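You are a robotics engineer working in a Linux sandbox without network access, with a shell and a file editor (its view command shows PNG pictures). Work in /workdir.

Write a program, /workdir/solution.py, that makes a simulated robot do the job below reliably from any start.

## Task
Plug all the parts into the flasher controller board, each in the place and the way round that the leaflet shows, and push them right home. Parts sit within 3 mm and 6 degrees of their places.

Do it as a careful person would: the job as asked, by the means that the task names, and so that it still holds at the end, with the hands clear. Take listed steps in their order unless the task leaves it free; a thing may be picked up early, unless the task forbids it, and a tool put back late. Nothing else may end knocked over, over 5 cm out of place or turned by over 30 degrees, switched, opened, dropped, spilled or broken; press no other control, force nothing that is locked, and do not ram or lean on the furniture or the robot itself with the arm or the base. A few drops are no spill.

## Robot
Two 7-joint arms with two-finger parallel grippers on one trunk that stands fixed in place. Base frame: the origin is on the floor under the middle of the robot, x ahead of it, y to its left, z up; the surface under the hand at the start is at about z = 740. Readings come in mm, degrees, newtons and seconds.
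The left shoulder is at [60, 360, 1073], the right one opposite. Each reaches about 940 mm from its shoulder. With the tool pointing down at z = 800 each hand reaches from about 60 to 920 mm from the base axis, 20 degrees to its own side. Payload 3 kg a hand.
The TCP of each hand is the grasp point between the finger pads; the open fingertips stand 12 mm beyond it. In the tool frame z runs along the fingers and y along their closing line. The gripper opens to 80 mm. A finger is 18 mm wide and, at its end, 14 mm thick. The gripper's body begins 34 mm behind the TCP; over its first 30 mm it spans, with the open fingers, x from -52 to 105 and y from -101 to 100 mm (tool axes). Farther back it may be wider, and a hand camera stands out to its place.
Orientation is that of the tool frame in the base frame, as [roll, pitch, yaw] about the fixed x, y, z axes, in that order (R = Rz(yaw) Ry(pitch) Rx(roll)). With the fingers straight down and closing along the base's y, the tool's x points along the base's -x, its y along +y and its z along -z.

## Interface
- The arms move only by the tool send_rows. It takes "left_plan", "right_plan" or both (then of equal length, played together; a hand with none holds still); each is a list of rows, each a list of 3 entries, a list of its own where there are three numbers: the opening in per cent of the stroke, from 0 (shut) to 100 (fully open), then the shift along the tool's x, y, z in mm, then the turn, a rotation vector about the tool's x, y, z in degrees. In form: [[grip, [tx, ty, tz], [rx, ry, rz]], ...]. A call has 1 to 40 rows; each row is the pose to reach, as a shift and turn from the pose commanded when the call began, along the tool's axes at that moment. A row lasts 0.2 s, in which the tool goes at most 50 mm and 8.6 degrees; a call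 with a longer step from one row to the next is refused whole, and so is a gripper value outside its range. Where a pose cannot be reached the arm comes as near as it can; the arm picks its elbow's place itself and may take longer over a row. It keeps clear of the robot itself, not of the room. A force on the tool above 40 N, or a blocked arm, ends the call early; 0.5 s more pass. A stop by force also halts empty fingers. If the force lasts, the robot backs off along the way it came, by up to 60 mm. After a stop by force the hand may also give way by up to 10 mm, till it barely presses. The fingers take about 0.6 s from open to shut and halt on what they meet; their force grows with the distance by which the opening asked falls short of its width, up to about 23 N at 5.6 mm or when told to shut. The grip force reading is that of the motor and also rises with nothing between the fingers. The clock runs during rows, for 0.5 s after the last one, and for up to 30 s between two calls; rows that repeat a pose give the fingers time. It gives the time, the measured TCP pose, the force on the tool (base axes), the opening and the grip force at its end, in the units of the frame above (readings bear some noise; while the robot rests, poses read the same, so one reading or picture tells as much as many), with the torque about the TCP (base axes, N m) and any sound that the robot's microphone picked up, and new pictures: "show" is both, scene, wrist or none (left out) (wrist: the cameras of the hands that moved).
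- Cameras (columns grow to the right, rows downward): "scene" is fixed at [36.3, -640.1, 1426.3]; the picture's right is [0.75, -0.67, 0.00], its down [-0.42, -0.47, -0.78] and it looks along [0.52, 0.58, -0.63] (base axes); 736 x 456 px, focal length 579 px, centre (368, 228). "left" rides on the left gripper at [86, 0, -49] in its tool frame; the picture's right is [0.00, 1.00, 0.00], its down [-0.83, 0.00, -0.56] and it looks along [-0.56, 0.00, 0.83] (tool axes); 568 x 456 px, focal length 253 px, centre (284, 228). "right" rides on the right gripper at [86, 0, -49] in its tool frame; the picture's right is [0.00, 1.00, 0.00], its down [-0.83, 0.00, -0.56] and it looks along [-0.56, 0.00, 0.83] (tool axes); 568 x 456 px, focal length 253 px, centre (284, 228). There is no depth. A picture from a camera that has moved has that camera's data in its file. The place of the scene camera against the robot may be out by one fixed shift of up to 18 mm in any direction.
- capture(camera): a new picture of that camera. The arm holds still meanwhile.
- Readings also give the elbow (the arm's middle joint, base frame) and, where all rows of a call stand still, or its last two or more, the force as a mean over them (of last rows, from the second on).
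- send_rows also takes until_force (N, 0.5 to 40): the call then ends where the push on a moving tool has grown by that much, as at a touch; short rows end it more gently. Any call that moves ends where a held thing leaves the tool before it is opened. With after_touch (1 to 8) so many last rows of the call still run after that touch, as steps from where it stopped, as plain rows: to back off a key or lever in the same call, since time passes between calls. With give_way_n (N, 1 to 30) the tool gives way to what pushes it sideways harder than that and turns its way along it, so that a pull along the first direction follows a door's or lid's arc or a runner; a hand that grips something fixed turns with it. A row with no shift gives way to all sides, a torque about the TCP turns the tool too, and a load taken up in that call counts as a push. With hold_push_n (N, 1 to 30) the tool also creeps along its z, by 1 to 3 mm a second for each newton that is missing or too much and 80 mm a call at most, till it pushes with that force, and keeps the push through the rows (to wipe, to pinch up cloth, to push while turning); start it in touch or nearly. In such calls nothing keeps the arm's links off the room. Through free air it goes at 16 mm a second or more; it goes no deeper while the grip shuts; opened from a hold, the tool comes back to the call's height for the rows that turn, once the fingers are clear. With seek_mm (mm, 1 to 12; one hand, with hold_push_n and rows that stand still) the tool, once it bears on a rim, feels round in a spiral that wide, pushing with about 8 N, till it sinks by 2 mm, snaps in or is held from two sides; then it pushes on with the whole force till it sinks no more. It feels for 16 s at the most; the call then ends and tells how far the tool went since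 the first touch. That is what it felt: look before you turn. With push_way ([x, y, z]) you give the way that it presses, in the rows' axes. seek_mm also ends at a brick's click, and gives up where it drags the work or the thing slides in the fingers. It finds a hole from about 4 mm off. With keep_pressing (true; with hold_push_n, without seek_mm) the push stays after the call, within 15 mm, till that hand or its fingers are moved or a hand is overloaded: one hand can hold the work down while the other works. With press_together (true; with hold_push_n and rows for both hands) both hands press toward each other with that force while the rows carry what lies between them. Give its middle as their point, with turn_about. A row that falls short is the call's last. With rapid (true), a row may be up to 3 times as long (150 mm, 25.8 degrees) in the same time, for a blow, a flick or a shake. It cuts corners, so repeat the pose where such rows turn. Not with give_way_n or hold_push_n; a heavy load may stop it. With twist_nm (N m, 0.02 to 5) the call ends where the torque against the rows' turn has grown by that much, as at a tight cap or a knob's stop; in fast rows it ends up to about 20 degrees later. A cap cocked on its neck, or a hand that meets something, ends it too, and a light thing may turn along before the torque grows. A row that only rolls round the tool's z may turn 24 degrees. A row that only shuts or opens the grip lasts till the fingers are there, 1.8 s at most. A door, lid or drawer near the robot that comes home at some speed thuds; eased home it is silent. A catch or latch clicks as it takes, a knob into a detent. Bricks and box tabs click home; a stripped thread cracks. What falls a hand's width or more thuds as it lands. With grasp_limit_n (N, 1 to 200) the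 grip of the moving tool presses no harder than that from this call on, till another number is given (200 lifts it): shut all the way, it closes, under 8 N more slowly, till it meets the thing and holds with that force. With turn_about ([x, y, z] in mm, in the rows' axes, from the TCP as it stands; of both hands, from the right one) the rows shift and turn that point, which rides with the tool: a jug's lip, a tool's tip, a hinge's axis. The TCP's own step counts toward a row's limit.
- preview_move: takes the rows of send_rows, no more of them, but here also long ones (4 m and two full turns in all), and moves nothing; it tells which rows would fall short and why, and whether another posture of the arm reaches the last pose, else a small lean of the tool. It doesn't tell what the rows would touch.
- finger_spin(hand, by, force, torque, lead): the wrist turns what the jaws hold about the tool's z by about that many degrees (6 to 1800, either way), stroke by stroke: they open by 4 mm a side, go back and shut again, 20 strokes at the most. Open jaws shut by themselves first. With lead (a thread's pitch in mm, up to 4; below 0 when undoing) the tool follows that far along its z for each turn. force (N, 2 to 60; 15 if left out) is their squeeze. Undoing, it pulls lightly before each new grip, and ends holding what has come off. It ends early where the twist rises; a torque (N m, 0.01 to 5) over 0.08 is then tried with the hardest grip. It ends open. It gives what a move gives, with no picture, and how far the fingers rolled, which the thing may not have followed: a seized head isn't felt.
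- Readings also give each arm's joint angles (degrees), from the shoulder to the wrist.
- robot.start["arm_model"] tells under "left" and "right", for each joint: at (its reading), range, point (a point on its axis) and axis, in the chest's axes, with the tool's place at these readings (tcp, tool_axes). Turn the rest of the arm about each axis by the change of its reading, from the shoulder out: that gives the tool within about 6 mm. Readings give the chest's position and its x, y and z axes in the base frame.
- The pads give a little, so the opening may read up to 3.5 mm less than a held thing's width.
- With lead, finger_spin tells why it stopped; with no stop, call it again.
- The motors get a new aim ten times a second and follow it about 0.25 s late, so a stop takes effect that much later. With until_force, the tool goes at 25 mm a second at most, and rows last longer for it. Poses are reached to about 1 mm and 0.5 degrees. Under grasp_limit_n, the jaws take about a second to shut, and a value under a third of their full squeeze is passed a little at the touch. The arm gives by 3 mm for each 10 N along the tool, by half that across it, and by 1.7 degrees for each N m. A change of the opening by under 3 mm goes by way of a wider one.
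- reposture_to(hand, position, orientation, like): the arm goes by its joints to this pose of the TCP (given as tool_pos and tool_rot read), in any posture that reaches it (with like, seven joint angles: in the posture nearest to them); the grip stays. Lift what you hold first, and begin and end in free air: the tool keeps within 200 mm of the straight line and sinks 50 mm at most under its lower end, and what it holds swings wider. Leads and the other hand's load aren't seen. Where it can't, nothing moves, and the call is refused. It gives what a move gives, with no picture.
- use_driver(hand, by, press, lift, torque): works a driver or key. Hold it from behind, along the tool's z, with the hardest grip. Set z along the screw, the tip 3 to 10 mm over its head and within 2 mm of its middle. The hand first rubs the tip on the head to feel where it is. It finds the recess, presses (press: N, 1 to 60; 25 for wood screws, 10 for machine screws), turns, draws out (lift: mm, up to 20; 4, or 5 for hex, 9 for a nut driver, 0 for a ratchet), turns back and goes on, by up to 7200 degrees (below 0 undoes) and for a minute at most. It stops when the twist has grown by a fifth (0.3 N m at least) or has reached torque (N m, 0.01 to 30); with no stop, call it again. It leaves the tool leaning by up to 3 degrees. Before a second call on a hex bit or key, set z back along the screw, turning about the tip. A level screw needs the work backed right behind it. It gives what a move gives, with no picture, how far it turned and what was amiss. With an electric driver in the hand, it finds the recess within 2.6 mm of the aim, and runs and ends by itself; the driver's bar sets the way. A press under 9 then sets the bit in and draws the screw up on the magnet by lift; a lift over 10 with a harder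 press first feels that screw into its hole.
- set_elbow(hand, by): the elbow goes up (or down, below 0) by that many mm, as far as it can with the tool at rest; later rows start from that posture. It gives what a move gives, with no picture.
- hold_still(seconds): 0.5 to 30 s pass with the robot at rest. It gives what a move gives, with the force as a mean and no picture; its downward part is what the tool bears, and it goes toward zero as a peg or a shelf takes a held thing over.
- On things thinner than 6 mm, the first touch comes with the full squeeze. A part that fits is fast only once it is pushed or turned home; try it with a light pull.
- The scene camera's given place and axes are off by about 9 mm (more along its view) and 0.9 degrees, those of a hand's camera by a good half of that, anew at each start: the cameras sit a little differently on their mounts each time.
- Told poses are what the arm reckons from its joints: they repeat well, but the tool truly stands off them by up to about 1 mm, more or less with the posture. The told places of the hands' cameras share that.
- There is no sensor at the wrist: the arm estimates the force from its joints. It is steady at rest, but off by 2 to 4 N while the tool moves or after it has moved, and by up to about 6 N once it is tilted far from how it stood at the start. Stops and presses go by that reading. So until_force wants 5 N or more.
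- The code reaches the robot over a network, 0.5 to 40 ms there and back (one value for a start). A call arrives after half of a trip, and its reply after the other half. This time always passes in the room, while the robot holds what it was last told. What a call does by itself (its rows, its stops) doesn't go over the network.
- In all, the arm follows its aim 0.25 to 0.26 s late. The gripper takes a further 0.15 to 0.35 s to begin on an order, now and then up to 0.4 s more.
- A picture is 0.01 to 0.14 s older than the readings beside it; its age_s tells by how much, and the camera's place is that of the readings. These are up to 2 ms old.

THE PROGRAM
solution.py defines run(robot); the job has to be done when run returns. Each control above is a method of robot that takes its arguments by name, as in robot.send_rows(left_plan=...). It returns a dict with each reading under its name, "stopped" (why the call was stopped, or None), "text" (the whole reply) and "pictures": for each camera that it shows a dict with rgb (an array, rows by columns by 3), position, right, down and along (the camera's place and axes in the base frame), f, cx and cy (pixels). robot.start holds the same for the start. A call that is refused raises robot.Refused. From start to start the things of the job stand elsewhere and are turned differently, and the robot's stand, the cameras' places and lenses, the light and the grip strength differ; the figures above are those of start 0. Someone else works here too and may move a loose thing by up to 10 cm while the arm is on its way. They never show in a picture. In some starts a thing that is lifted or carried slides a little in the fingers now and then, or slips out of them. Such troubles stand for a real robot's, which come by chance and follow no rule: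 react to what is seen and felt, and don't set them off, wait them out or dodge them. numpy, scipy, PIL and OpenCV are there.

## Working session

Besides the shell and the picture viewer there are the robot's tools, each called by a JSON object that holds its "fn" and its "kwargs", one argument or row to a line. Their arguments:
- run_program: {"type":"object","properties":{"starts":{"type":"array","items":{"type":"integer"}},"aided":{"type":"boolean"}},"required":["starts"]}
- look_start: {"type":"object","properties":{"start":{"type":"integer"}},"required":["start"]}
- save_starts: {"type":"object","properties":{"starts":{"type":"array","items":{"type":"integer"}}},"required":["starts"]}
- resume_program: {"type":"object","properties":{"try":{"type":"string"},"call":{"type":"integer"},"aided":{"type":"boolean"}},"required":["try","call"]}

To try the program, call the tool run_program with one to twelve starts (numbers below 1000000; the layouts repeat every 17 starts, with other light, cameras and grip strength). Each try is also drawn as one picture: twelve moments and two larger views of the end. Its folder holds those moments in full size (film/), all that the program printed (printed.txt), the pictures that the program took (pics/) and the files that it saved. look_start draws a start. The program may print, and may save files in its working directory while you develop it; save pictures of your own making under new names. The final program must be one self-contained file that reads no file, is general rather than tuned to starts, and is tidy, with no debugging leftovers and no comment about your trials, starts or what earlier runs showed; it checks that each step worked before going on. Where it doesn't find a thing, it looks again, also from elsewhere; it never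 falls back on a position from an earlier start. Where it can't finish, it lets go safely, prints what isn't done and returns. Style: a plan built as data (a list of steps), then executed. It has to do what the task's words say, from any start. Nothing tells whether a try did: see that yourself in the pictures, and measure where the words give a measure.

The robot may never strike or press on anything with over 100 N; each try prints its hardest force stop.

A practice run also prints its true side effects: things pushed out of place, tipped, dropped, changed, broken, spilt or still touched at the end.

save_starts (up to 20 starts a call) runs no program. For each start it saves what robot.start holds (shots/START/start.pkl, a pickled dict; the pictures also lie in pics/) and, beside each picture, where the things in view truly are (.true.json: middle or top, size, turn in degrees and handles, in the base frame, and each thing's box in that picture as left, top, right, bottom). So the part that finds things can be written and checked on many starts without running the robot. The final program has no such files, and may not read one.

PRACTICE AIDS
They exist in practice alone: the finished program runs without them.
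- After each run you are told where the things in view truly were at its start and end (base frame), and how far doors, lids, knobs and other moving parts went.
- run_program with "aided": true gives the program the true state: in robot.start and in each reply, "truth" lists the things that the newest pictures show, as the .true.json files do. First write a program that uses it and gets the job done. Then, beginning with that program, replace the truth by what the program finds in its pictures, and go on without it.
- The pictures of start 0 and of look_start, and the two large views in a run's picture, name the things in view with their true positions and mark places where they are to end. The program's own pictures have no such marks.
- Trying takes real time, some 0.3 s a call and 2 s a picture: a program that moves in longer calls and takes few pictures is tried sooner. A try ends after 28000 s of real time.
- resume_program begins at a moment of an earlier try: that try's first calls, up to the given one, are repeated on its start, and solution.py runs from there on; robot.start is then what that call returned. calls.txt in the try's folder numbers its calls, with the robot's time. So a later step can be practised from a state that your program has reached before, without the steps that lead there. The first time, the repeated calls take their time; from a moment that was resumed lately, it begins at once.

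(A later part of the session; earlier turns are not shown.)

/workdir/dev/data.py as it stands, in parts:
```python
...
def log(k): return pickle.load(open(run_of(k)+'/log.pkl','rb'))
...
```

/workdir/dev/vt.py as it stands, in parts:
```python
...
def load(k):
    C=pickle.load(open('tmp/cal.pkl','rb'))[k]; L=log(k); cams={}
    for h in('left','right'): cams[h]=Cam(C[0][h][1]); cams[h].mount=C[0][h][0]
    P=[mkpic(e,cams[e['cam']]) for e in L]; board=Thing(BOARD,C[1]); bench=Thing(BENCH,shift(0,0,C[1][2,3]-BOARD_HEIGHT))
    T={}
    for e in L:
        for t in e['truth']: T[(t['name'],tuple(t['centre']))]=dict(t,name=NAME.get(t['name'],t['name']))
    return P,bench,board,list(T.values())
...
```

```bash
cd /workdir; cat src/h_plan.py
```

```text
# ----------------------------------------------------------------------------------------------
# Planning how a part is taken and put
# ----------------------------------------------------------------------------------------------

HOVER = 50.0
RELEASE = 6.0
PLAIN_TILTS = (-30, -15, 0, 15, 30)
SKEWS = tuple(skew for skew in range(-80, 91, 10) if skew)
TIPPING_TILTS = (-44, -40, -36, -33, -30, -27, 38, 42, 45, 48, 50, 52, 55, 58)


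@dataclass(eq=False)
class Scene:
    """What is known to be on the bench. free: the cells where a part may be set down."""
    bench: Thing
    board: Thing
    fittings: list = field(default_factory=list)
    loose: list = field(default_factory=list)
    placed: dict = field(default_factory=dict)
    clutter: Boxes = field(default_factory=Boxes)
    free: np.ndarray = None

    def home(self, socket):
        return self.board.pose @ shift(SOCKETS[socket][0])

    def things(self, *left_out):
        placed = [Part(kind.model, self.home(socket), kind=kind) for socket, kind in self.placed.items()]
        return [thing for thing in (self.bench, self.board, *self.fittings, *placed, *self.loose) if thing not in left_out]

    def obstacles(self, *left_out):
        """The boxes of everything but the bench itself."""
        return sum((thing.boxes for thing in self.things(self.bench, *left_out)), self.clutter + TRUNK)

    def spots(self, near, obstacles):
        """Roomy places on the bare bench, well apart, the nearest to a point first."""
        inland = cv2.distanceTransform(np.pad(np.uint8(self.free), 1), cv2.DIST_L2, 3)[1:-1, 1:-1] * CELL
        places = CELLS[::2, ::2][inland[::2, ::2] > 60]
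        places = np.c_[places, np.full(len(places), self.bench.pose[2, 3])]
        room = obstacles.distances(places + 10 * Z).min(1)
        chosen = []
        for number in np.argsort(np.linalg.norm(places - near, axis=1) - 5 * np.minimum(room, 70)):
            if room[number] > 38 and all(np.linalg.norm(places[number] - other) > 70 for other in chosen):
                chosen.append(places[number])
        return chosen


@dataclass(eq=False)
class Grasp:
    """A way to take a part. pick: the tool's pose. held: the part's pose in the tool's axes once it is pinched."""
    hold: Hold
    pick: np.ndarray
    held: np.ndarray
    width: float
    worth: float
    opening: float = 0.0


@dataclass(eq=False)
class Move:
    """A part's way to a goal pose: into its socket, or to a spot from which that is easier."""
    arm: Arm
    grasp: Grasp
    goal: np.ndarray
    plugs_in: bool


def pinched(held, hold):
    """A part's pose in the tool's axes, squared up and centred as the closing fingers leave it."""
    frame = held @ hold.frame
    axis = frame[:3, 1] * np.sign(frame[1, 1])
    squaring = turn(unit(np.cross(axis, Y)), angle_between(axis, Y))
    return shift(frame[:3, 3] * (1, 0, 1)) @ squaring @ shift(-frame[:3, 3]) @ held


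def grasps_of(part, tilts, skews=(0,)):
    """All ways to pinch a part where it lies, with the fingers closing level."""
    corners = apply(part.pose, part.model.corners)
    for hold, half_turn, skew in itertools.product(part.kind.holds, (0, 180), skews):
        frame = part.pose @ hold.frame
        if abs(frame[2, 1]) > 0.3:
            continue
        yaw = bearing(frame[:3, 1]) - 90 + half_turn + skew
        level = inverse(shift(frame[:3, 3]) @ turn(Z, yaw))
        box = apply(level @ frame, list(itertools.product(*zip(-hold.size / 2, hold.size / 2))))
        face, foot = cv2.convexHull(np.float32(box[:, ::2])), corners[:, 2].min() - frame[2, 3]
        across = apply(level, corners)[:, 1] if skew else box[:, 1]
        width, aside = np.ptp(across), (across.min() + across.max()) / 2
        depths = np.arange(max(foot + 0.6, box[:, 2].min() - 2), box[:, 2].max() - 2, 2.0)[::-1][:8]
        for tilt in tilts:
            pad = apply(tool_pose((0, 0, 0), 0, tilt), np.insert(PAD_OUTLINE, 1, 0, axis=1))[:, ::2]
            lean = math.sin(math.radians(tilt))
            for depth, along in itertools.product(depths, np.arange(-3, 13.1, 2) * np.sign(lean) if tilt else (0,)):
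                offset = np.array([along, depth - pad[:, 1].min()])
                area, patch = cv2.intersectConvexConvex(np.float32(pad + offset), face)
                if area > 0.25 * min(cv2.contourArea(face), 180):
                    pick = inverse(level) @ tool_pose((offset[0], aside, offset[1]), 0, tilt)
                    held = inverse(pick) @ part.pose
                    middle = apply(inverse(level @ part.pose), np.insert(patch.mean(axis=(0, 1)), 1, 0))
                    worth = 2 * math.log(min(area, 170)) - 0.15 * math.hypot(*middle[:2]) - 2 * abs(math.sin(math.radians(2 * skew)))
                    yield Grasp(hold, pick, held if skew else pinched(held, hold), width, worth)


def comfort(tool, fingers, obstacles, level):
    """How roomy and easy a pose of the hand is; minus infinity where it would touch something."""
    tilt, body, fingers = tool_tilt(tool), HAND_BODY.at(tool), fingers.at(tool)
    over_bench, tips_over_bench = body.lowest - level, fingers.lowest - level
    if over_bench < 2.5 or tips_over_bench < -0.6:
        return -np.inf
    finger_gap = fingers.gap(obstacles, 5)
    body_gap = min(body.gap(obstacles, 14), over_bench) if finger_gap > 0.9 else 0
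    if body_gap < 2.5:
        return -np.inf
    return math.log(finger_gap) + math.log(body_gap) + 0.1 * min(tips_over_bench, 4) - abs(tilt) / 50


def awkwardness(arm, tool):
    """What counts against an arm for a pose: reaching across, and turning its wrist far."""
    yaw = wrap(tool_yaw(tool) + 65 * arm.side) - 65 * arm.side
    return max(60 - arm.side * tool[1, 3], 0) / 200 + (abs(yaw + 20 * arm.side) / 150) ** 2


def route(arm, joints, start, goal, carried, obstacles):
    """A path that goes up, across and down with the hand and what it carries, and the joints at its end."""
    short, boxes = wrap(tool_yaw(goal) - tool_yaw(start)), HAND_BODY + carried
    margin = min(15, *(max(boxes.at(where).gap(obstacles), 3) + 4 for where in (start, goal)))
    swings, failures = [short] + [short - math.copysign(360, short)] * (abs(short) > 30), 0
    for level in min(start[2, 3], goal[2, 3]) + np.array([0, 25, 55, 100, 160, 230]):
        above, over = (raised(where, max(level - where[2, 3], 0)) for where in (start, goal))
        for swing, upright in itertools.product(swings, (False, True)):
            halfway = tool_pose((above + over)[:3, 3] / 2, tool_yaw(start) + swing / 2)
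            legs = [(above, halfway, swing / 2), (halfway, over, swing / 2)] if upright else [(above, over, swing)]
            across = [where for leg in legs for where in glide(*leg)]
            if failures > 7 or any(boxes.at(where).gap(obstacles) < margin for where in across):
                continue
            path = glide(start, above) + across + glide(over, goal)
            postures = arm.linkage.follow(joints, path or [goal])
            if postures and obstacles.distances([arm.linkage.links(each) for each in postures[::2]]).min() > LINK_RADIUS:
                return path, postures[-1]
            failures += 1
    return None


def hover_over(tool):
    return raised(tool, HOVER)


def visit(arm, joints, start, tool, carried, obstacles):
    """The joints after going to hover over a pose, down to it and up again; None if that can't be done."""
    found = route(arm, joints, start, hover_over(tool), carried, obstacles)
    postures = found and arm.linkage.follow(found[1], glide(hover_over(tool), tool) + glide(tool, hover_over(tool)))
    return postures[-1] if postures else None


class Planner:
    """Finds the next move for one part."""

    def __init__(self, scene, arms, part, socket):
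        self.scene, self.arms, self.part, self.socket = scene, arms, part, socket
        self.obstacles, self.level = scene.obstacles(part), scene.bench.pose[2, 3]
        self.homes = [scene.home(socket) @ turn(Z, yaw) for yaw in part.kind.turns]
        self.visited = {}

    def near(self, where):
        return self.obstacles.within(where[:3, 3], 330)

    def picks(self, grasps):
        """The grasps for which there is room, with the opening to come with; the best of each direction."""
        best, around = {}, self.near(self.part.pose)
        for grasp in sorted(grasps, key=lambda grasp: -grasp.worth):
            key = round(tool_yaw(grasp.pick)), round(tool_tilt(grasp.pick))
            record = best[key].worth if key in best else -np.inf
            if grasp.worth + 6 <= record:
                continue
            rating, margin = max((comfort(grasp.pick, finger_boxes(round(grasp.width + 2 * margin)), around, self.level)
                                  + math.log(margin), margin) for margin in (2, 4.5))
            if grasp.worth + rating > record:
                best[key] = replace(grasp, worth=grasp.worth + rating, opening=grasp.width + 2 * margin)
        return list(best.values())

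    def put_comfort(self, grasp, goal, around):
        put = goal @ inverse(grasp.held)
        fingers = finger_boxes(round(grasp.width)) + finger_boxes(round(grasp.width + RELEASE))
        return comfort(put, fingers, around, self.level) if -48 < tool_tilt(put) < 66 and abs(put[2, 1]) < 0.1 else -np.inf

    def first_leg(self, move):
        """The arm's joints after it has taken the part, or None if it can't get there."""
        arm, grasp = move.arm, move.grasp
        key = arm.name, grasp.pick.tobytes()
        if key not in self.visited:
            fingers = finger_boxes(round(grasp.opening))
            self.visited[key] = visit(arm, arm.joints, arm.tool, grasp.pick, fingers, self.obstacles)
        return self.visited[key]

    def works(self, move):
        """Whether the arm can get to the part and on to the goal."""
        joints, grasp = self.first_leg(move), move.grasp
        carried = finger_boxes(round(grasp.width)) + self.part.model.boxes.at(grasp.held)
        return joints is not None and visit(move.arm, joints, hover_over(grasp.pick), move.goal @ inverse(grasp.held),
                                            carried, self.obstacles) is not None

    def ranked(self, options, plugs_in):
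        """Moves for pairs of grasp and goal with their ratings, the best first."""
        rated_moves = [(rating - awkwardness(arm, grasp.pick) - awkwardness(arm, goal @ inverse(grasp.held)),
                        Move(arm, grasp, goal, plugs_in))
                       for rating, grasp, goal in options if rating > -np.inf for arm in self.arms
                       if arm.reaches(grasp.pick) and arm.reaches(goal @ inverse(grasp.held))]
        return [move for _, move in sorted(rated_moves, key=lambda pair: -pair[0])]

    def direct(self):
        """The best move that takes the part straight into its socket, or None."""
        around = self.near(self.homes[0])
        for tilts in ((0,), (-30, -15, 15, 30)) if self.part.pose[2, 2] > 0.9 else (TIPPING_TILTS,):
            options = []
            for home in self.homes[:2] if len(self.homes) < 3 else self.homes[::3]:
                grasps = [replace(grasp, worth=grasp.worth + self.put_comfort(grasp, home, around))
                          for grasp in grasps_of(self.part, tilts)]
                options += [(grasp.worth, grasp, home) for grasp in self.picks(grasps)]
            move = next(filter(self.works, self.ranked(options, True)[:12]), None)
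            if move:
                return move
        return None

    def to_spots(self, rest, tilts, skews=(0,)):
        """Moves that work and that set the part down in the open, resting like that; the best first."""
        flat, options, tried = shift(0, 0, self.level) @ rest, [], []
        grasps = [replace(grasp, worth=grasp.worth + self.put_comfort(grasp, flat, Boxes()))
                  for grasp in grasps_of(self.part, tilts, skews)]
        grasps = sorted(self.picks(grasps), key=lambda grasp: -grasp.worth)[:8]
        spots = self.scene.spots((self.part.centre + 2 * self.homes[0][:3, 3]) / 3, self.obstacles) if grasps else []
        for number, spot in enumerate(spots[:6]):
            around = self.near(shift(spot))
            for goal in (shift(spot) @ turn(Z, yaw) @ rest for yaw in range(0, 360, 45)):
                options += [(grasp.worth + self.put_comfort(grasp, goal, around) - 0.2 * number, grasp, goal)
                            for grasp in grasps]
        for move in self.ranked(options, False):
            like_it = sum(1 + (move.goal is other.goal) for other in tried if np.allclose(move.goal[:3, :3], other.goal[:3, :3]))
            if like_it < 1 + len(tried) // 6 and len(tried) < 24 and self.first_leg(move) is not None:
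                tried.append(move)
                if self.works(move):
                    yield move

    def standing_up(self):
        stands = self.part.kind.stands and self.part.pose[2, 2] < 0.9
        return self.to_spots(self.part.kind.rests[0], TIPPING_TILTS) if stands else iter(())

    def shifting(self):
        """Moves that leave the part resting as it does; or, from an awkward rest, on a broad side."""
        rests, up = self.part.kind.rests, self.part.pose[2, :3]
        as_it_lies = max(rests, key=lambda rest: rest[2, :3] @ up)
        sides = [rest for rest in rests if abs(rest[2, 2]) < 0.5]
        if up[2] < -0.5 or (up[2] > 0.5 and not self.part.kind.stands):
            return itertools.chain.from_iterable(self.to_spots(rest, TIPPING_TILTS) for rest in sides)
        return itertools.chain(self.to_spots(as_it_lies, PLAIN_TILTS), self.to_spots(as_it_lies, PLAIN_TILTS, SKEWS))

    def then(self, move):
        """The planner for the part as a move would leave it."""
        later = copy.copy(self)
        later.part = self.part.at(move.goal)
        return later

    def promising(self):
        """Moves after which the part can be plugged in, or stood up and then plugged in; then any others."""
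        yield from filter(None, [self.direct()])
        yield from (move for move in self.standing_up() if self.then(move).direct())
        shifts = []
        for move in itertools.islice(self.shifting(), 12):
            shifts.append(move)
            if self.then(move).direct() or any(self.then(move).standing_up()):
                yield move
        yield from itertools.chain(self.standing_up(), shifts)

    def next_move(self):
        for move in self.promising():
            return move
        raise Trouble("there is no room to take hold of it")
```

```bash
cd /workdir/dev; cat t3.py vt.py t12.py; cat e4.py | head -60; cat base.py | head -80
```

```text
from vt import *
def survey(k):
    L=log(k); cams={h:Cam() for h in('left','right')}; S=[]; ok=''
    for i,e in enumerate(L):
        if i not in (0,1,4,5,6,7,10,11,12,13): continue
        cam=cams[e['cam']]; p=mkpic(e,cam); b=find_board(p,*([bearing(S[0][1].pose[:3,0])+np.arange(-4,5,2)] if S else [])); ok+='.x'[b is None]
        if b is None: continue
        if (cam.tint==1).all(): cam.tint=tint_of(p,b)
        S.append((p,b))
    S=[(p,inverse(p.pose)@b.pose,b.doubt) for p,b in S]
    calibrate(S)
    for c in cams.values(): centre_on_pads(c,[s[0] for s in S])
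    B=calibrate(S); res=np.array([step_between(B,p.pose@l) for p,l,_ in S])
    print(k,ok,B[:3,3],round(bearing(B[:3,0]),2),'L',step_between(NOM,cams['left'].mount).round(1),'R',step_between(NOM,cams['right'].mount).round(1),'res',abs(res).max(0)[:3].round(1))
    return cams,B
if __name__=='__main__':
    out={}
    for k in range(17):
        cams,B=survey(k); out[k]=({h:(c.mount,c.tint) for h,c in cams.items()},B)
    pickle.dump(out,open('tmp/cal.pkl','wb'))
import sys, os, pickle, time, subprocess
os.environ["OMP_NUM_THREADS"]=os.environ["OPENBLAS_NUM_THREADS"]="1"
os.chdir('/workdir'); subprocess.run(['dev/build.sh']); sys.path[:0]=['tmp','dev']
import sol
from sol import *
from data import *
np.set_printoptions(suppress=True,precision=2,linewidth=170)
def told(p): return pose(np.array([p['right'],p['down'],p['along']]).T,p['position'])
def ortho(T):
    T=T.copy(); T[:3,:3]=Rotation.from_matrix(T[:3,:3]).as_matrix(); return T
NOM=pose(np.array([[0,1,0],[-math.cos(math.radians(34.2)),0,-math.sin(math.radians(34.2))],[-math.sin(math.radians(34.2)),0,math.cos(math.radians(34.2))]]).T,(86,0,-49))
class Cam:
    def __init__(s,tint=(1,1,1)): s.mount=NOM.copy(); s.told=NOM.copy(); s.pad_point=None; s.tint=np.array(tint,np.float32)
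def mkpic(e,cam):
    return Picture(e['pic'],cam,ortho(told(e['pic']))@inverse(NOM),e['state'][e['cam']+'_width'])
def overlay(pic,things,others=(),sc=3,crop=None,found=False,raw=True):
    im=np.ascontiguousarray(pic.raw[...,::-1]) if raw else np.clip(pic.colours[...,::-1],0,255).astype(np.uint8)
    if crop is None: crop=(0,0,*pic.size)
    elif isinstance(crop,(int,float)):
        c=pic.project(things[0].centre).astype(int); crop=(c[0]-crop,c[1]-crop,c[0]+crop,c[1]+crop)
    x0,y0,x1,y1=map(int,crop)
    im=cv2.warpAffine(im,np.float32([[sc,0,(0.5-x0)*sc-0.5],[0,sc,(0.5-y0)*sc-0.5]]),(int((x1-x0)*sc),int((y1-y0)*sc)),flags=cv2.INTER_CUBIC)
    for t in things:
        e=visible_edges(pic,t,[o for o in list(others)+list(things) if o is not t and not (o.model is t.model and distance(o.pose,t.pose)<8)])
        if not len(e.points): continue
        for p in e.pixels: cv2.circle(im,tuple(np.int32(((p-(x0,y0)+.5)*sc-.5)*8)),6,(255,0,255),-1,cv2.LINE_AA,3)
        if found:
            o,c=find_edges(pic,e,2)
            for p,cc in zip(e.pixels+o[:,None]*e.across,c):
                if cc>.1: cv2.circle(im,tuple(np.int32(((p-(x0,y0)+.5)*sc-.5)*8)),4,(255,255,0),-1,cv2.LINE_AA,3)
    return np.ascontiguousarray(im[::-1,::-1])
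def sheet(ims,cols,out='tmp/a.png',labels=None):
    H=max(i.shape[0] for i in ims);W=max(i.shape[1] for i in ims)
    ims=[cv2.copyMakeBorder(i,0,H-i.shape[0],0,W-i.shape[1],0) for i in ims]
    for i,l in zip(ims,labels or []): cv2.putText(i,str(l),(3,13),0,0.45,(0,255,255),1)
    while len(ims)%cols: ims.append(ims[0]*0)
    cv2.imwrite(out,np.vstack([np.hstack(ims[i:i+cols]) for i in range(0,len(ims),cols)]))
TABLE=Thing(BENCH,shift(0,0,740))
SHOW=np.array([c[:3] for c in PALETTE.values()],np.uint8); SHOW[MATERIAL['unknown']]=(255,0,255); SHOW[MATERIAL['metal']]=(0,255,255); SHOW[MATERIAL['grey']]=(90,60,120)
def labels(p):
    l=likelihoods(p.features).argmax(2); im=SHOW[l][...,::-1].copy(); im[cv2.resize(p.clear,None,fx=4,fy=4)[:456,:568]<.5]//=3
    return np.ascontiguousarray(im[::-1,::-1])
NAME={'orange terminal plug':'orange plug','green terminal plug':'green plug','black knob':'knob'}
def load(k):
    C=pickle.load(open('tmp/cal.pkl','rb'))[k]; L=log(k); cams={}
    for h in('left','right'): cams[h]=Cam(C[0][h][1]); cams[h].mount=C[0][h][0]
    P=[mkpic(e,cams[e['cam']]) for e in L]; board=Thing(BOARD,C[1]); bench=Thing(BENCH,shift(0,0,C[1][2,3]-BOARD_HEIGHT))
    T={}
    for e in L:
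        for t in e['truth']: T[(t['name'],tuple(t['centre']))]=dict(t,name=NAME.get(t['name'],t['name']))
    return P,bench,board,list(T.values())
def compare(parts,T):
    names={k.name for k in KINDS}; out=[]; used=set()
    for t in T:
        if t['name'] not in names: continue
        c=[p for p in parts if p.kind.name==t['name'] and np.linalg.norm(p.centre-t['centre'])<12]
        if not c: out.append((t,None,None,None,None)); continue
        p=c[0]; used.add(id(p)); per=360/len(p.kind.turns)
        dy=0 if p.kind in(KNOB,BUZZER) or abs(p.pose[2,0])>.9 else (bearing(p.pose[:3,0])-t['yaw']+per/2)%per-per/2
        out.append((t,p,p.centre-t['centre'],dy,angle_between(p.pose[:3,2],Z)-t['tilt']))
    return out,[p for p in parts if id(p) not in used]
KIND={k.name:k for k in KINDS}
def from_truth(t):
    k=KIND[NAME.get(t['name'],t['name'])]; out=[]
    for rest in k.rests:
        if abs(angle_between(rest[:3,2],Z)-t['tilt'])>20: continue
        if abs(rest[2,0])>.9: opts=[turn(Z,a)@rest for a in range(0,360,20)]
        else: opts=[turn(Z,t['yaw']-bearing(rest[:3,0])+a)@rest for a in k.turns[:2]]
        if abs(2*apply(rest,k.model.centre)[2]-np.ptp(t['foot_top_z']))>1.6 and 'fuse' not in k.name and t['tilt']>20: continue
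        for w in opts:
            c=apply(w,k.model.centre); w=shift(*(np.array(t['centre'])-c)[:2],max(t['foot_top_z'][0],740)+.1)@w
            out.append(Part(k.model,w,doubt_of(w,(2,2,.7,1.5,1.5,3),shift(t['centre'])),k))
    return out
def best_truth(t,P,others):
    c=[]
    for g in from_truth(t):
        V=best_views(g,P,others,8)
        if V: c.append((fitted(g,V,others),V))
    return max(c,key=lambda a:a[0].merit) if c else (None,None)
def closeups():
    P,bench,board,T=load(0); cams={'left':P[0].camera,'right':P[1].camera}
    L4=pickle.load(open('runs/004_start0/log.pkl','rb')); L5=pickle.load(open('runs/005_start0/log.pkl','rb'))
    return [mkpic(e,cams[e['cam']]) if e['cam']!='scene' else None for e in L4],[mkpic(e,cams[e['cam']]) for e in L5],L5,bench,board,T
from vt import *
ORDER=[(ORANGE_PLUG,'12 V IN')]+[(GREEN_PLUG,f'LAMP {k}') for k in(1,2,3)]+[(CARD,'TIMER')]+[(RELAY,f'RELAY {k}') for k in(1,2,3)]+[(KNOB,'RATE'),(BUZZER,'BUZZER'),(BLUE_FUSE,'FUSE 3'),(YELLOW_FUSE,'FUSE 2'),(RED_FUSE,'FUSE 1')]
class R: pass
def setup(k):
    P,bench,board,T=load(k)
    F,parts=pickle.load(open(f'tmp/found{k}.pkl','rb')); fit_=[Thing(HOLDER if h else LEAFLET,w) for h,l,w in F if h or l]; loose=[Part(KIND[n].model,w,None,KIND[n]) for n,w,*_ in parts]
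    B,free=map_clutter(P,bench,[board]+fit_+loose); sc=Scene(bench,board,fit_,loose,{},B,free)
    r=R(); r.start=start(k); rd=dict(r.start); arms=[Arm(r,h,rd) for h in('left','right')]
    return sc,arms
def desc(m):
    put=m.goal@inverse(m.grasp.held)
    return f"{m.arm.name[0]}{'>' if m.plugs_in else '~'}({tool_yaw(m.grasp.pick):.0f},{tool_tilt(m.grasp.pick):.0f}|{tool_yaw(put):.0f},{tool_tilt(put):.0f} w{m.grasp.width:.0f}+{m.grasp.opening-m.grasp.width:.0f} {m.grasp.worth:.0f})"
def job(k):
    sc,arms=setup(k); txt=f'{k}:'; t0=time.time()
    for kind,socket in ORDER:
        c=[p for p in sc.loose if p.kind is kind]
        if not c: txt+=f' {kind.name} unseen;'; continue
        part=min(c,key=lambda p:distance(p.pose,sc.home(socket))); line=''; t1=time.time(); odd=part.pose[2,2]<.9 and 'fuse' not in kind.name
        for n in range(3):
            try: m=Planner(sc,arms,part,socket).next_move()
            except Trouble: line+=' NONE'; odd=True; break
            line+=' '+desc(m)
            if m.plugs_in: break
            odd=True; sc.loose.remove(part); part=part.at(m.goal); sc.loose.append(part)
        sc.loose.remove(part); sc.placed[socket]=kind
        if odd or len(sys.argv)==2 or m.grasp.opening-m.grasp.width<5: txt+=f'\n   {kind.name}{part.centre.round() if "NONE" in line else ""}{line} {time.time()-t1:.0f}s'
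    return txt+f'\n   total {time.time()-t0:.0f}s'
if __name__=='__main__':
    from multiprocessing import Pool
    with Pool(2) as pool:
        for txt in pool.imap(job,[int(a) for a in sys.argv[1:]] or range(17)): print(txt,flush=True)
def run(robot):
    d=Dev(robot)
    def both(pl,pr):
        rl=d.rows('left',*pl); rr=d.rows('right',*pr); n=max(len(rl),len(rr))+1
        d.last=robot.send_rows(left_plan=rl+[rl[-1]]*(n-len(rl)),right_plan=rr+[rr[-1]]*(n-len(rr)))
        if d.last['stopped']: print(d.last['stopped'])
    def cam(p,yaw,tilt):
        R=tool(yaw,tilt); return R,np.array(p,float)-R@CAMP
    both(cam([520,260,1200],0,25),cam([520,-260,1200],0,25))
    T=d.snap('left','high')['truth']+d.snap('right','high')['truth']
    H=[t['centre'] for t in T if t['name']=='parts holder']; a=max(H,key=lambda c:c[1]); b=min(H,key=lambda c:c[1])
    bx,by=(a[0]+b[0])/2,(a[1]+b[1])/2; print(bx,by)
    d.move('right',tool(),[400,-560,1050])
    for h,s in(('left',1),('right',-1)):
        for dx,dy,z,yaw,tilt in [(-110,290,1020,0,34),(0,290,1010,0,12),(0,140,1010,0,12),(-110,130,1020,0,34),(-110,-10*s,980,0,25),(-60,110,940,-60,10)]:
            d.move(h,*cam([bx+dx,by+s*dy,z],yaw*s,tilt)); d.snap(h,'survey')
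        d.move(h,tool(),[400,s*560,1050])
    d.save()
import math, pickle, json, time
import numpy as np, cv2
from scipy.spatial.transform import Rotation as Rot
def rotm(rpy): return Rot.from_euler('xyz', rpy, degrees=True).as_matrix()
def rv(axis, deg): 
    a=np.asarray(axis,float); return Rot.from_rotvec(a/np.linalg.norm(a)*math.radians(deg)).as_matrix()
X,Y,Z=np.eye(3)
DOWN=np.diag([-1.,1,-1])
def tool(yaw=0,tilt=0):
    return rv(Z,yaw)@DOWN@rv(Y,tilt)
CAMP=np.array([86.,0,-49]); CAMA=np.array([-0.563,0,0.8266])
class Dev:
    def __init__(s,robot):
        s.r=robot; s.last=robot.start; s.grip={'left':100,'right':100}; s.log=[]
    def pose(s,h):
        return rotm(s.last[h+'_tool_rot']),np.array(s.last[h+'_tool_pos'],float)
    def rows(s,h,R,p,step=40,ang=7.5,grip=None):
        R0,p0=s.pose(h)
        d=R0.T@(np.asarray(p,float)-p0); w=Rot.from_matrix(R0.T@R).as_rotvec(degrees=True)
        n=max(1,int(math.ceil(max(np.linalg.norm(d)/step,np.linalg.norm(w)/ang))))
        g=s.grip[h] if grip is None else grip
        s.grip[h]=g
        return [[g,(d*k/n).tolist(),(w*k/n).tolist()] for k in range(1,n+1)]
    def move(s,h,R,p,step=40,ang=7.5,grip=None,hold=1,**kw):
        while True:
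            rows=s.rows(h,R,p,step,ang,grip); more=len(rows)+hold>40
            rows=rows[:35] if more else rows+[rows[-1]]*hold
            s.last=s.r.send_rows(**{h+'_plan':rows},**kw)
            if s.last['stopped']: print('STOP',s.last['stopped']); break
            if not more: break
        R1,p1=s.pose(h)
        print(h,'t',s.last['time_s'],'err',np.round(p1-p,1),np.round(Rot.from_matrix(R1@R.T).as_rotvec(degrees=True),1),'F',s.last[h+'_wrist_force'],'w',s.last[h+'_width'],'q',s.last[h+'_joint angles'])
        return s.last
    def setgrip(s,h,g,**kw):
        s.grip[h]=g
        s.last=s.r.send_rows(**{h+'_plan':[[g,[0,0,0],[0,0,0]]]*3},**kw)
        print(h,'grip',s.last[h+'_width'],s.last[h+'_grasp_force'],s.last['stopped'])
    def look(s,h,target,dist,yaw=0,tilt=0,**kw):
        R=tool(yaw,tilt); p=np.asarray(target,float)-R@CAMA*dist-R@CAMP
        s.move(h,R,p,**kw); return s.snap(h)
    def snap(s,c,tag=''):
        r=s.r.capture(camera=c)
        s.log.append(dict(cam=c,tag=tag,pic=r['pictures'][c],state={k:v for k,v in s.last.items() if k not in('pictures',)},truth=r.get('truth')))
        return r
    def save(s): pickle.dump(s.log,open('log.pkl','wb'))
def put(d,h,yaw,p,force=12):
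    d.move(h,tool(yaw),np.array(p)+[0,0,22]); d.move(h,tool(yaw),np.array(p)+[0,0,22]); d.snap(h,'over')
    d.move(h,tool(yaw),np.array(p)+[0,0,-4],step=3,until_force=force,hold=0); print('   z above home',round(d.pose(h)[1][2]-p[2],1),[l for l in d.last['text'].split('\n') if 'sound' in l or 'heard' in l])
    d.snap(h,'in')
```

View /workdir/start0/pics/000_scene.png

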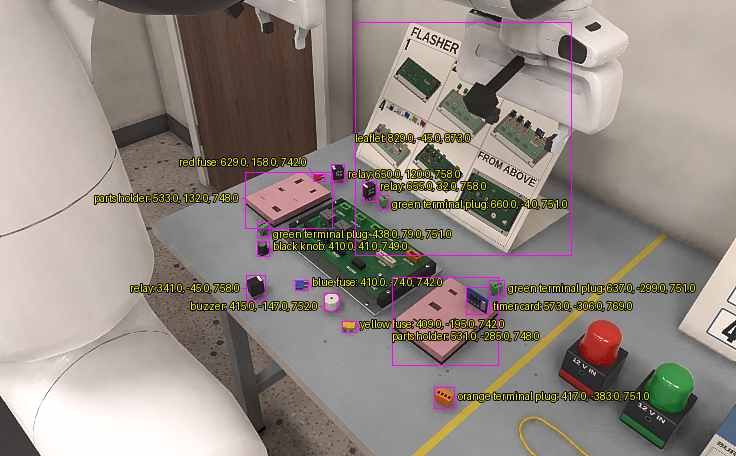

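```bash
cd /workdir; ls runs/007_start9 runs/007_start9/pics | head -60; cat runs/007_start9/calls.txt | head -8; df -h /workdir | tail -1; du -sh runs; cat dev/data.py; python3 - <<'E'
import pickle
L=pickle.load(open('runs/005_start0/log.pkl','rb'))
print([ (i,e['tag']) for i,e in enumerate(L)])
for e in L:
    if 'heard' in e['state']['text']: print(e['state']['text']); print({k:v for k,v in e['state'].items() if k not in('text','truth')}); break
print(L[3]['truth'][:2])
E
```

```text
runs/007_start9:
calls.txt
film
film.png
log.pkl
pics
printed.txt
solution.py

runs/007_start9/pics:
000_left.json
000_left.png
000_right.json
000_right.png
000_scene.json
000_scene.png
002_left.json
002_left.png
003_right.json
003_right.png
007_left.json
007_left.png
009_left.json
009_left.png
011_left.json
011_left.png
013_left.json
013_left.png
016_left.json
016_left.png
018_left.json
018_left.png
022_right.json
022_right.png
024_right.json
024_right.png
027_right.json
027_right.png
029_right.json
029_right.png
031_right.json
031_right.png
034_right.json
034_right.png
1 1.7 s send_rows
2 1.7 s capture
3 1.8 s capture
4 4.4 s send_rows
5 6.4 s send_rows
6 6.4 s capture
7 7.9 s send_rows
8 8.0 s capture
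/dev/vda        252G  2.0G   80G   3% /
547M	runs
import pickle, glob
def run_of(k): return f'runs/00{6 if k<9 else 7}_start{k}'
def log(k): return pickle.load(open(run_of(k)+'/log.pkl','rb'))
def start(k): return pickle.load(open(f'shots/{k}/start.pkl','rb'))
[(0, 'hand'), (1, 'hand'), (2, 'hand'), (3, 'hand'), (4, 'hand'), (5, 'orange'), (6, 'orange'), (7, 'orange'), (8, 'orange'), (9, 'orange'), (10, 'orange'), (11, 'orange'), (12, 'over'), (13, 'in'), (14, 'orange done'), (15, 'green'), (16, 'green'), (17, 'green'), (18, 'green'), (19, 'green'), (20, 'green'), (21, 'green'), (22, 'over'), (23, 'in'), (24, 'green done'), (25, 'timer'), (26, 'timer'), (27, 'timer'), (28, 'timer'), (29, 'timer'), (30, 'timer'), (31, 'timer'), (32, 'over'), (33, 'in'), (34, 'timer done'), (35, 'relay'), (36, 'relay'), (37, 'relay'), (38, 'relay'), (39, 'relay'), (40, 'relay'), (41, 'relay'), (42, 'over'), (43, 'in'), (44, 'relay done'), (45, 'buzzer'), (46, 'buzzer'), (47, 'buzzer'), (48, 'buzzer'), (49, 'buzzer'), (50, 'buzzer'), (51, 'buzzer'), (52, 'over'), (53, 'in'), (54, 'buzzer done'), (55, 'knob'), (56, 'knob'), (57, 'knob'), (58, 'knob'), (59, 'knob'), (60, 'knob'), (61, 'knob'), (62, 'over'), (63, 'in'), (64, 'knob done')]
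time_s: 205.5
left_tool_pos: [500.8, 185.7, 966.6]
left_tool_rot: [-178.8, 28.8, 90.7]
left_wrist_force: [0.4, -1.2, 0.0]
left_wrist_torque: [0.27, 0.06, -0.22]
left_width: 80.0
left_grasp_force: 0.0
left_joint angles: [15.5, -4.6, -0.3, 143.1, 43.2, 43.1, -107.1]
left_elbow: [115.0, 345.0, 1395.2]
right_tool_pos: [495.3, -120.3, 790.5]
right_tool_rot: [-179.7, 0.2, 179.9]
right_wrist_force: [-0.3, 0.3, 3.0]
right_wrist_torque: [0.03, -0.09, 0.2]
right_width: 22.0
right_grasp_force: 22.7
right_joint angles: [3.3, 25.7, 22.1, 135.7, -26.4, 22.4, 48.1]
right_elbow: [263.9, -317.1, 1325.1]
right joints allow a turn about the tool's z of: [130.0, -280.0]
chest position: [-0.0, 0.1, 1072.9]
chest axes: [[1.0, 0.0, 0.0], [0.0, 1.0, 0.0], [0.0, 0.0, 1.0]]
heard: snap
stopped in row 9 (right hand): the force on the tool changed by as much as was asked; the commanded pose now lies on the row's line, as far along as the tool got
{'stopped': "stopped in row 9 (right hand): the force on the tool changed by as much as was asked; the commanded pose now lies on the row's line, as far along as the tool got", 'time_s': 205.5, 'left_tool_pos': [500.8, 185.7, 966.6], 'left_tool_rot': [-178.8, 28.8, 90.7], 'left_wrist_force': [0.4, -1.2, 0.0], 'left_wrist_torque': [0.27, 0.06, -0.22], 'left_width': 80.0, 'left_grasp_force': 0.0, 'left_joint angles': [15.5, -4.6, -0.3, 143.1, 43.2, 43.1, -107.1], 'left_elbow': [115.0, 345.0, 1395.2], 'right_tool_pos': [495.3, -120.3, 790.5], 'right_tool_rot': [-179.7, 0.2, 179.9], 'right_wrist_force': [-0.3, 0.3, 3.0], 'right_wrist_torque': [0.03, -0.09, 0.2], 'right_width': 22.0, 'right_grasp_force': 22.7, 'right_joint angles': [3.3, 25.7, 22.1, 135.7, -26.4, 22.4, 48.1], 'right_elbow': [263.9, -317.1, 1325.1], "right joints allow a turn about the tool's z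 of": [130.0, -280.0], 'chest position': [-0.0, 0.1, 1072.9], 'chest axes': [[1.0, 0.0, 0.0], [0.0, 1.0, 0.0], [0.0, 0.0, 1.0]], 'heard': 'snap', 'stopped in row 9 (right hand)': "the force on the tool changed by as much as was asked; the commanded pose now lies on the row's line, as far along as the tool got"}
[{'name': 'relay', 'centre': [655.0, 32.0, 758.0], 'size': [23.0, 16.0, 37.0], 'yaw': -9.0, 'tilt': 0, 'foot_top_z': [740.0, 777.0]}, {'name': 'red fuse', 'centre': [629.0, 158.0, 742.0], 'size': [19.0, 5.0, 19.0], 'yaw': -106.0, 'tilt': 88, 'foot_top_z': [739.0, 745.0]}]
```

```bash
cd /workdir; grep -E "z above|grip|STOP" runs/005_start0/printed.txt | head -70; cat dev/e3.py
```

```text
right grip 20.0 0.1 None
right grip 21.1 23.0 None
STOP stopped in row 8 (right hand): the force on the tool changed by as much as was asked; the commanded pose now lies on the row's line, as far along as the tool got
   z above home 6.9 []
STOP stopped in row 4 (right hand): the force on the tool changed by as much as was asked; the commanded pose now lies on the row's line, as far along as the tool got
   z above home 6.8
right grip 40.0 0.0 None
right grip 15.7 23.2 None
STOP stopped in row 7 (right hand): the force on the tool changed by as much as was asked; the commanded pose now lies on the row's line, as far along as the tool got
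   z above home 10.1 []
   z above home 6.9
right grip 31.6 0.1 None
right grip 4.3 23.0 None
STOP stopped in row 9 (right hand): the force on the tool changed by as much as was asked; the commanded pose now lies on the row's line, as far along as the tool got
   z above home 1.9 []
   z above home -0.6
right grip 20.4 0.0 None
right grip 15.1 23.3 None
STOP stopped in row 9 (right hand): the force on the tool changed by as much as was asked; the commanded pose now lies on the row's line, as far along as the tool got
   z above home 5.0 []
   z above home 2.0
right grip 32.1 0.1 None
right grip 22.0 23.2 None
STOP stopped in row 9 (right hand): the force on the tool changed by as much as was asked; the commanded pose now lies on the row's line, as far along as the tool got
   z above home 1.0 ['heard: snap']
STOP stopped in row 4 (right hand): the force on the tool changed by as much as was asked; the commanded pose now lies on the row's line, as far along as the tool got
   z above home 1.0
right grip 40.0 0.1 None
right grip 18.2 22.9 None
STOP stopped in row 9 (right hand): the force on the tool changed by as much as was asked; the commanded pose now lies on the row's line, as far along as the tool got
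   z above home 5.0 []
   z above home -2.3
right grip 36.1 0.1 None
def run(robot):
    d=Dev(robot); h='right'
    B=np.array([533.2,-79.6,766.8])
    S=lambda u,v,z:B+[v,-u,z]
    P=np.array([500,-40,960.])
    Rv=tool(-90,-30); ray=Rv@(-CAMP)/np.linalg.norm(CAMP)
    def viewer(dist): d.move('left',Rv,P-ray*(dist-99))
    d.move('left',tool(),[500,250,1000]); viewer(260)
    d.setgrip(h,25)
    d.move(h,tool(0),[500,-120,960]); d.snap('left','hand')
    d.move(h,tool(0),[500,-70,930]); d.snap('left','hand')
    d.move(h,tool(90),[500,-60,930]); d.snap('left','hand')
    d.move(h,tool(90),[500,-10,960]); d.snap('left','hand')
    d.move(h,tool(90,-50),P+[0,40,0]); d.snap('left','hand')
    d.move(h,tool(0),[500,-200,960])
    jobs=[('orange',(417,-383,762),106+90,50,S(86,44,9.2+14.5),0),
          ('green',(438,79,762),8+90,40,S(-90,44,9.2+14.5),0),
          ('timer',(573,-306,785),3+90,25,S(62,2,10.2+28),90),
          ('relay',(341,-45,772),172+180-360,40,S(-6,2,12.2+21),90),
          ('buzzer',(415,-147,763),-47+90,50,S(40,-38,8.7+14),0),
          ('knob',(410,41,758),0,45,S(92,-38,9+18),0)]
    for name,c,yaw,g,tgt,yt in jobs:
        print('==',name)
        if name=='orange': yaw-=180; yt=180
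        c=np.array(c,float); viewer(330)
        d.move(h,tool(yaw/2),[500,-150,900],grip=g)
        d.move(h,tool(yaw),c+[0,0,60]); d.move(h,tool(yaw),c+[0,0,25]); d.snap(h,name)
        d.move(h,tool(yaw),c,step=15); d.snap(h,name)
        d.setgrip(h,0); d.snap(h,name)
        d.move(h,tool(yaw),c+[0,0,70],step=20); d.snap(h,name)
        d.move(h,tool(yaw/2+45),[500,-120,940])
        d.move(h,tool(90,-50),P); viewer(140); d.snap('left',name)
        d.move(h,tool(90,-50)@rv(Z,45),P); d.snap('left',name)
        d.move(h,tool(90,-20),P); d.snap('left',name)
        viewer(330)
        d.move(h,tool(90),[500,-100,900])
        d.move(h,tool(yt),tgt+[0,0,70])
        put(d,h,yt,tgt)
        d.move(h,tool(yt),d.pose(h)[1]+[0,0,-8],step=2,until_force=18,hold=0); print(d.last['text']); print('   z above home',round(d.pose(h)[1][2]-tgt[2],1))
        d.setgrip(h,g); d.move(h,tool(yt),tgt+[0,0,60],step=20); r=d.snap(h,name+' done'); print([t for t in r['truth'] if np.linalg.norm(np.array(t['centre'])-tgt)<25])
        d.move(h,tool(yt/2),[500,-150,900])
        d.save()
```

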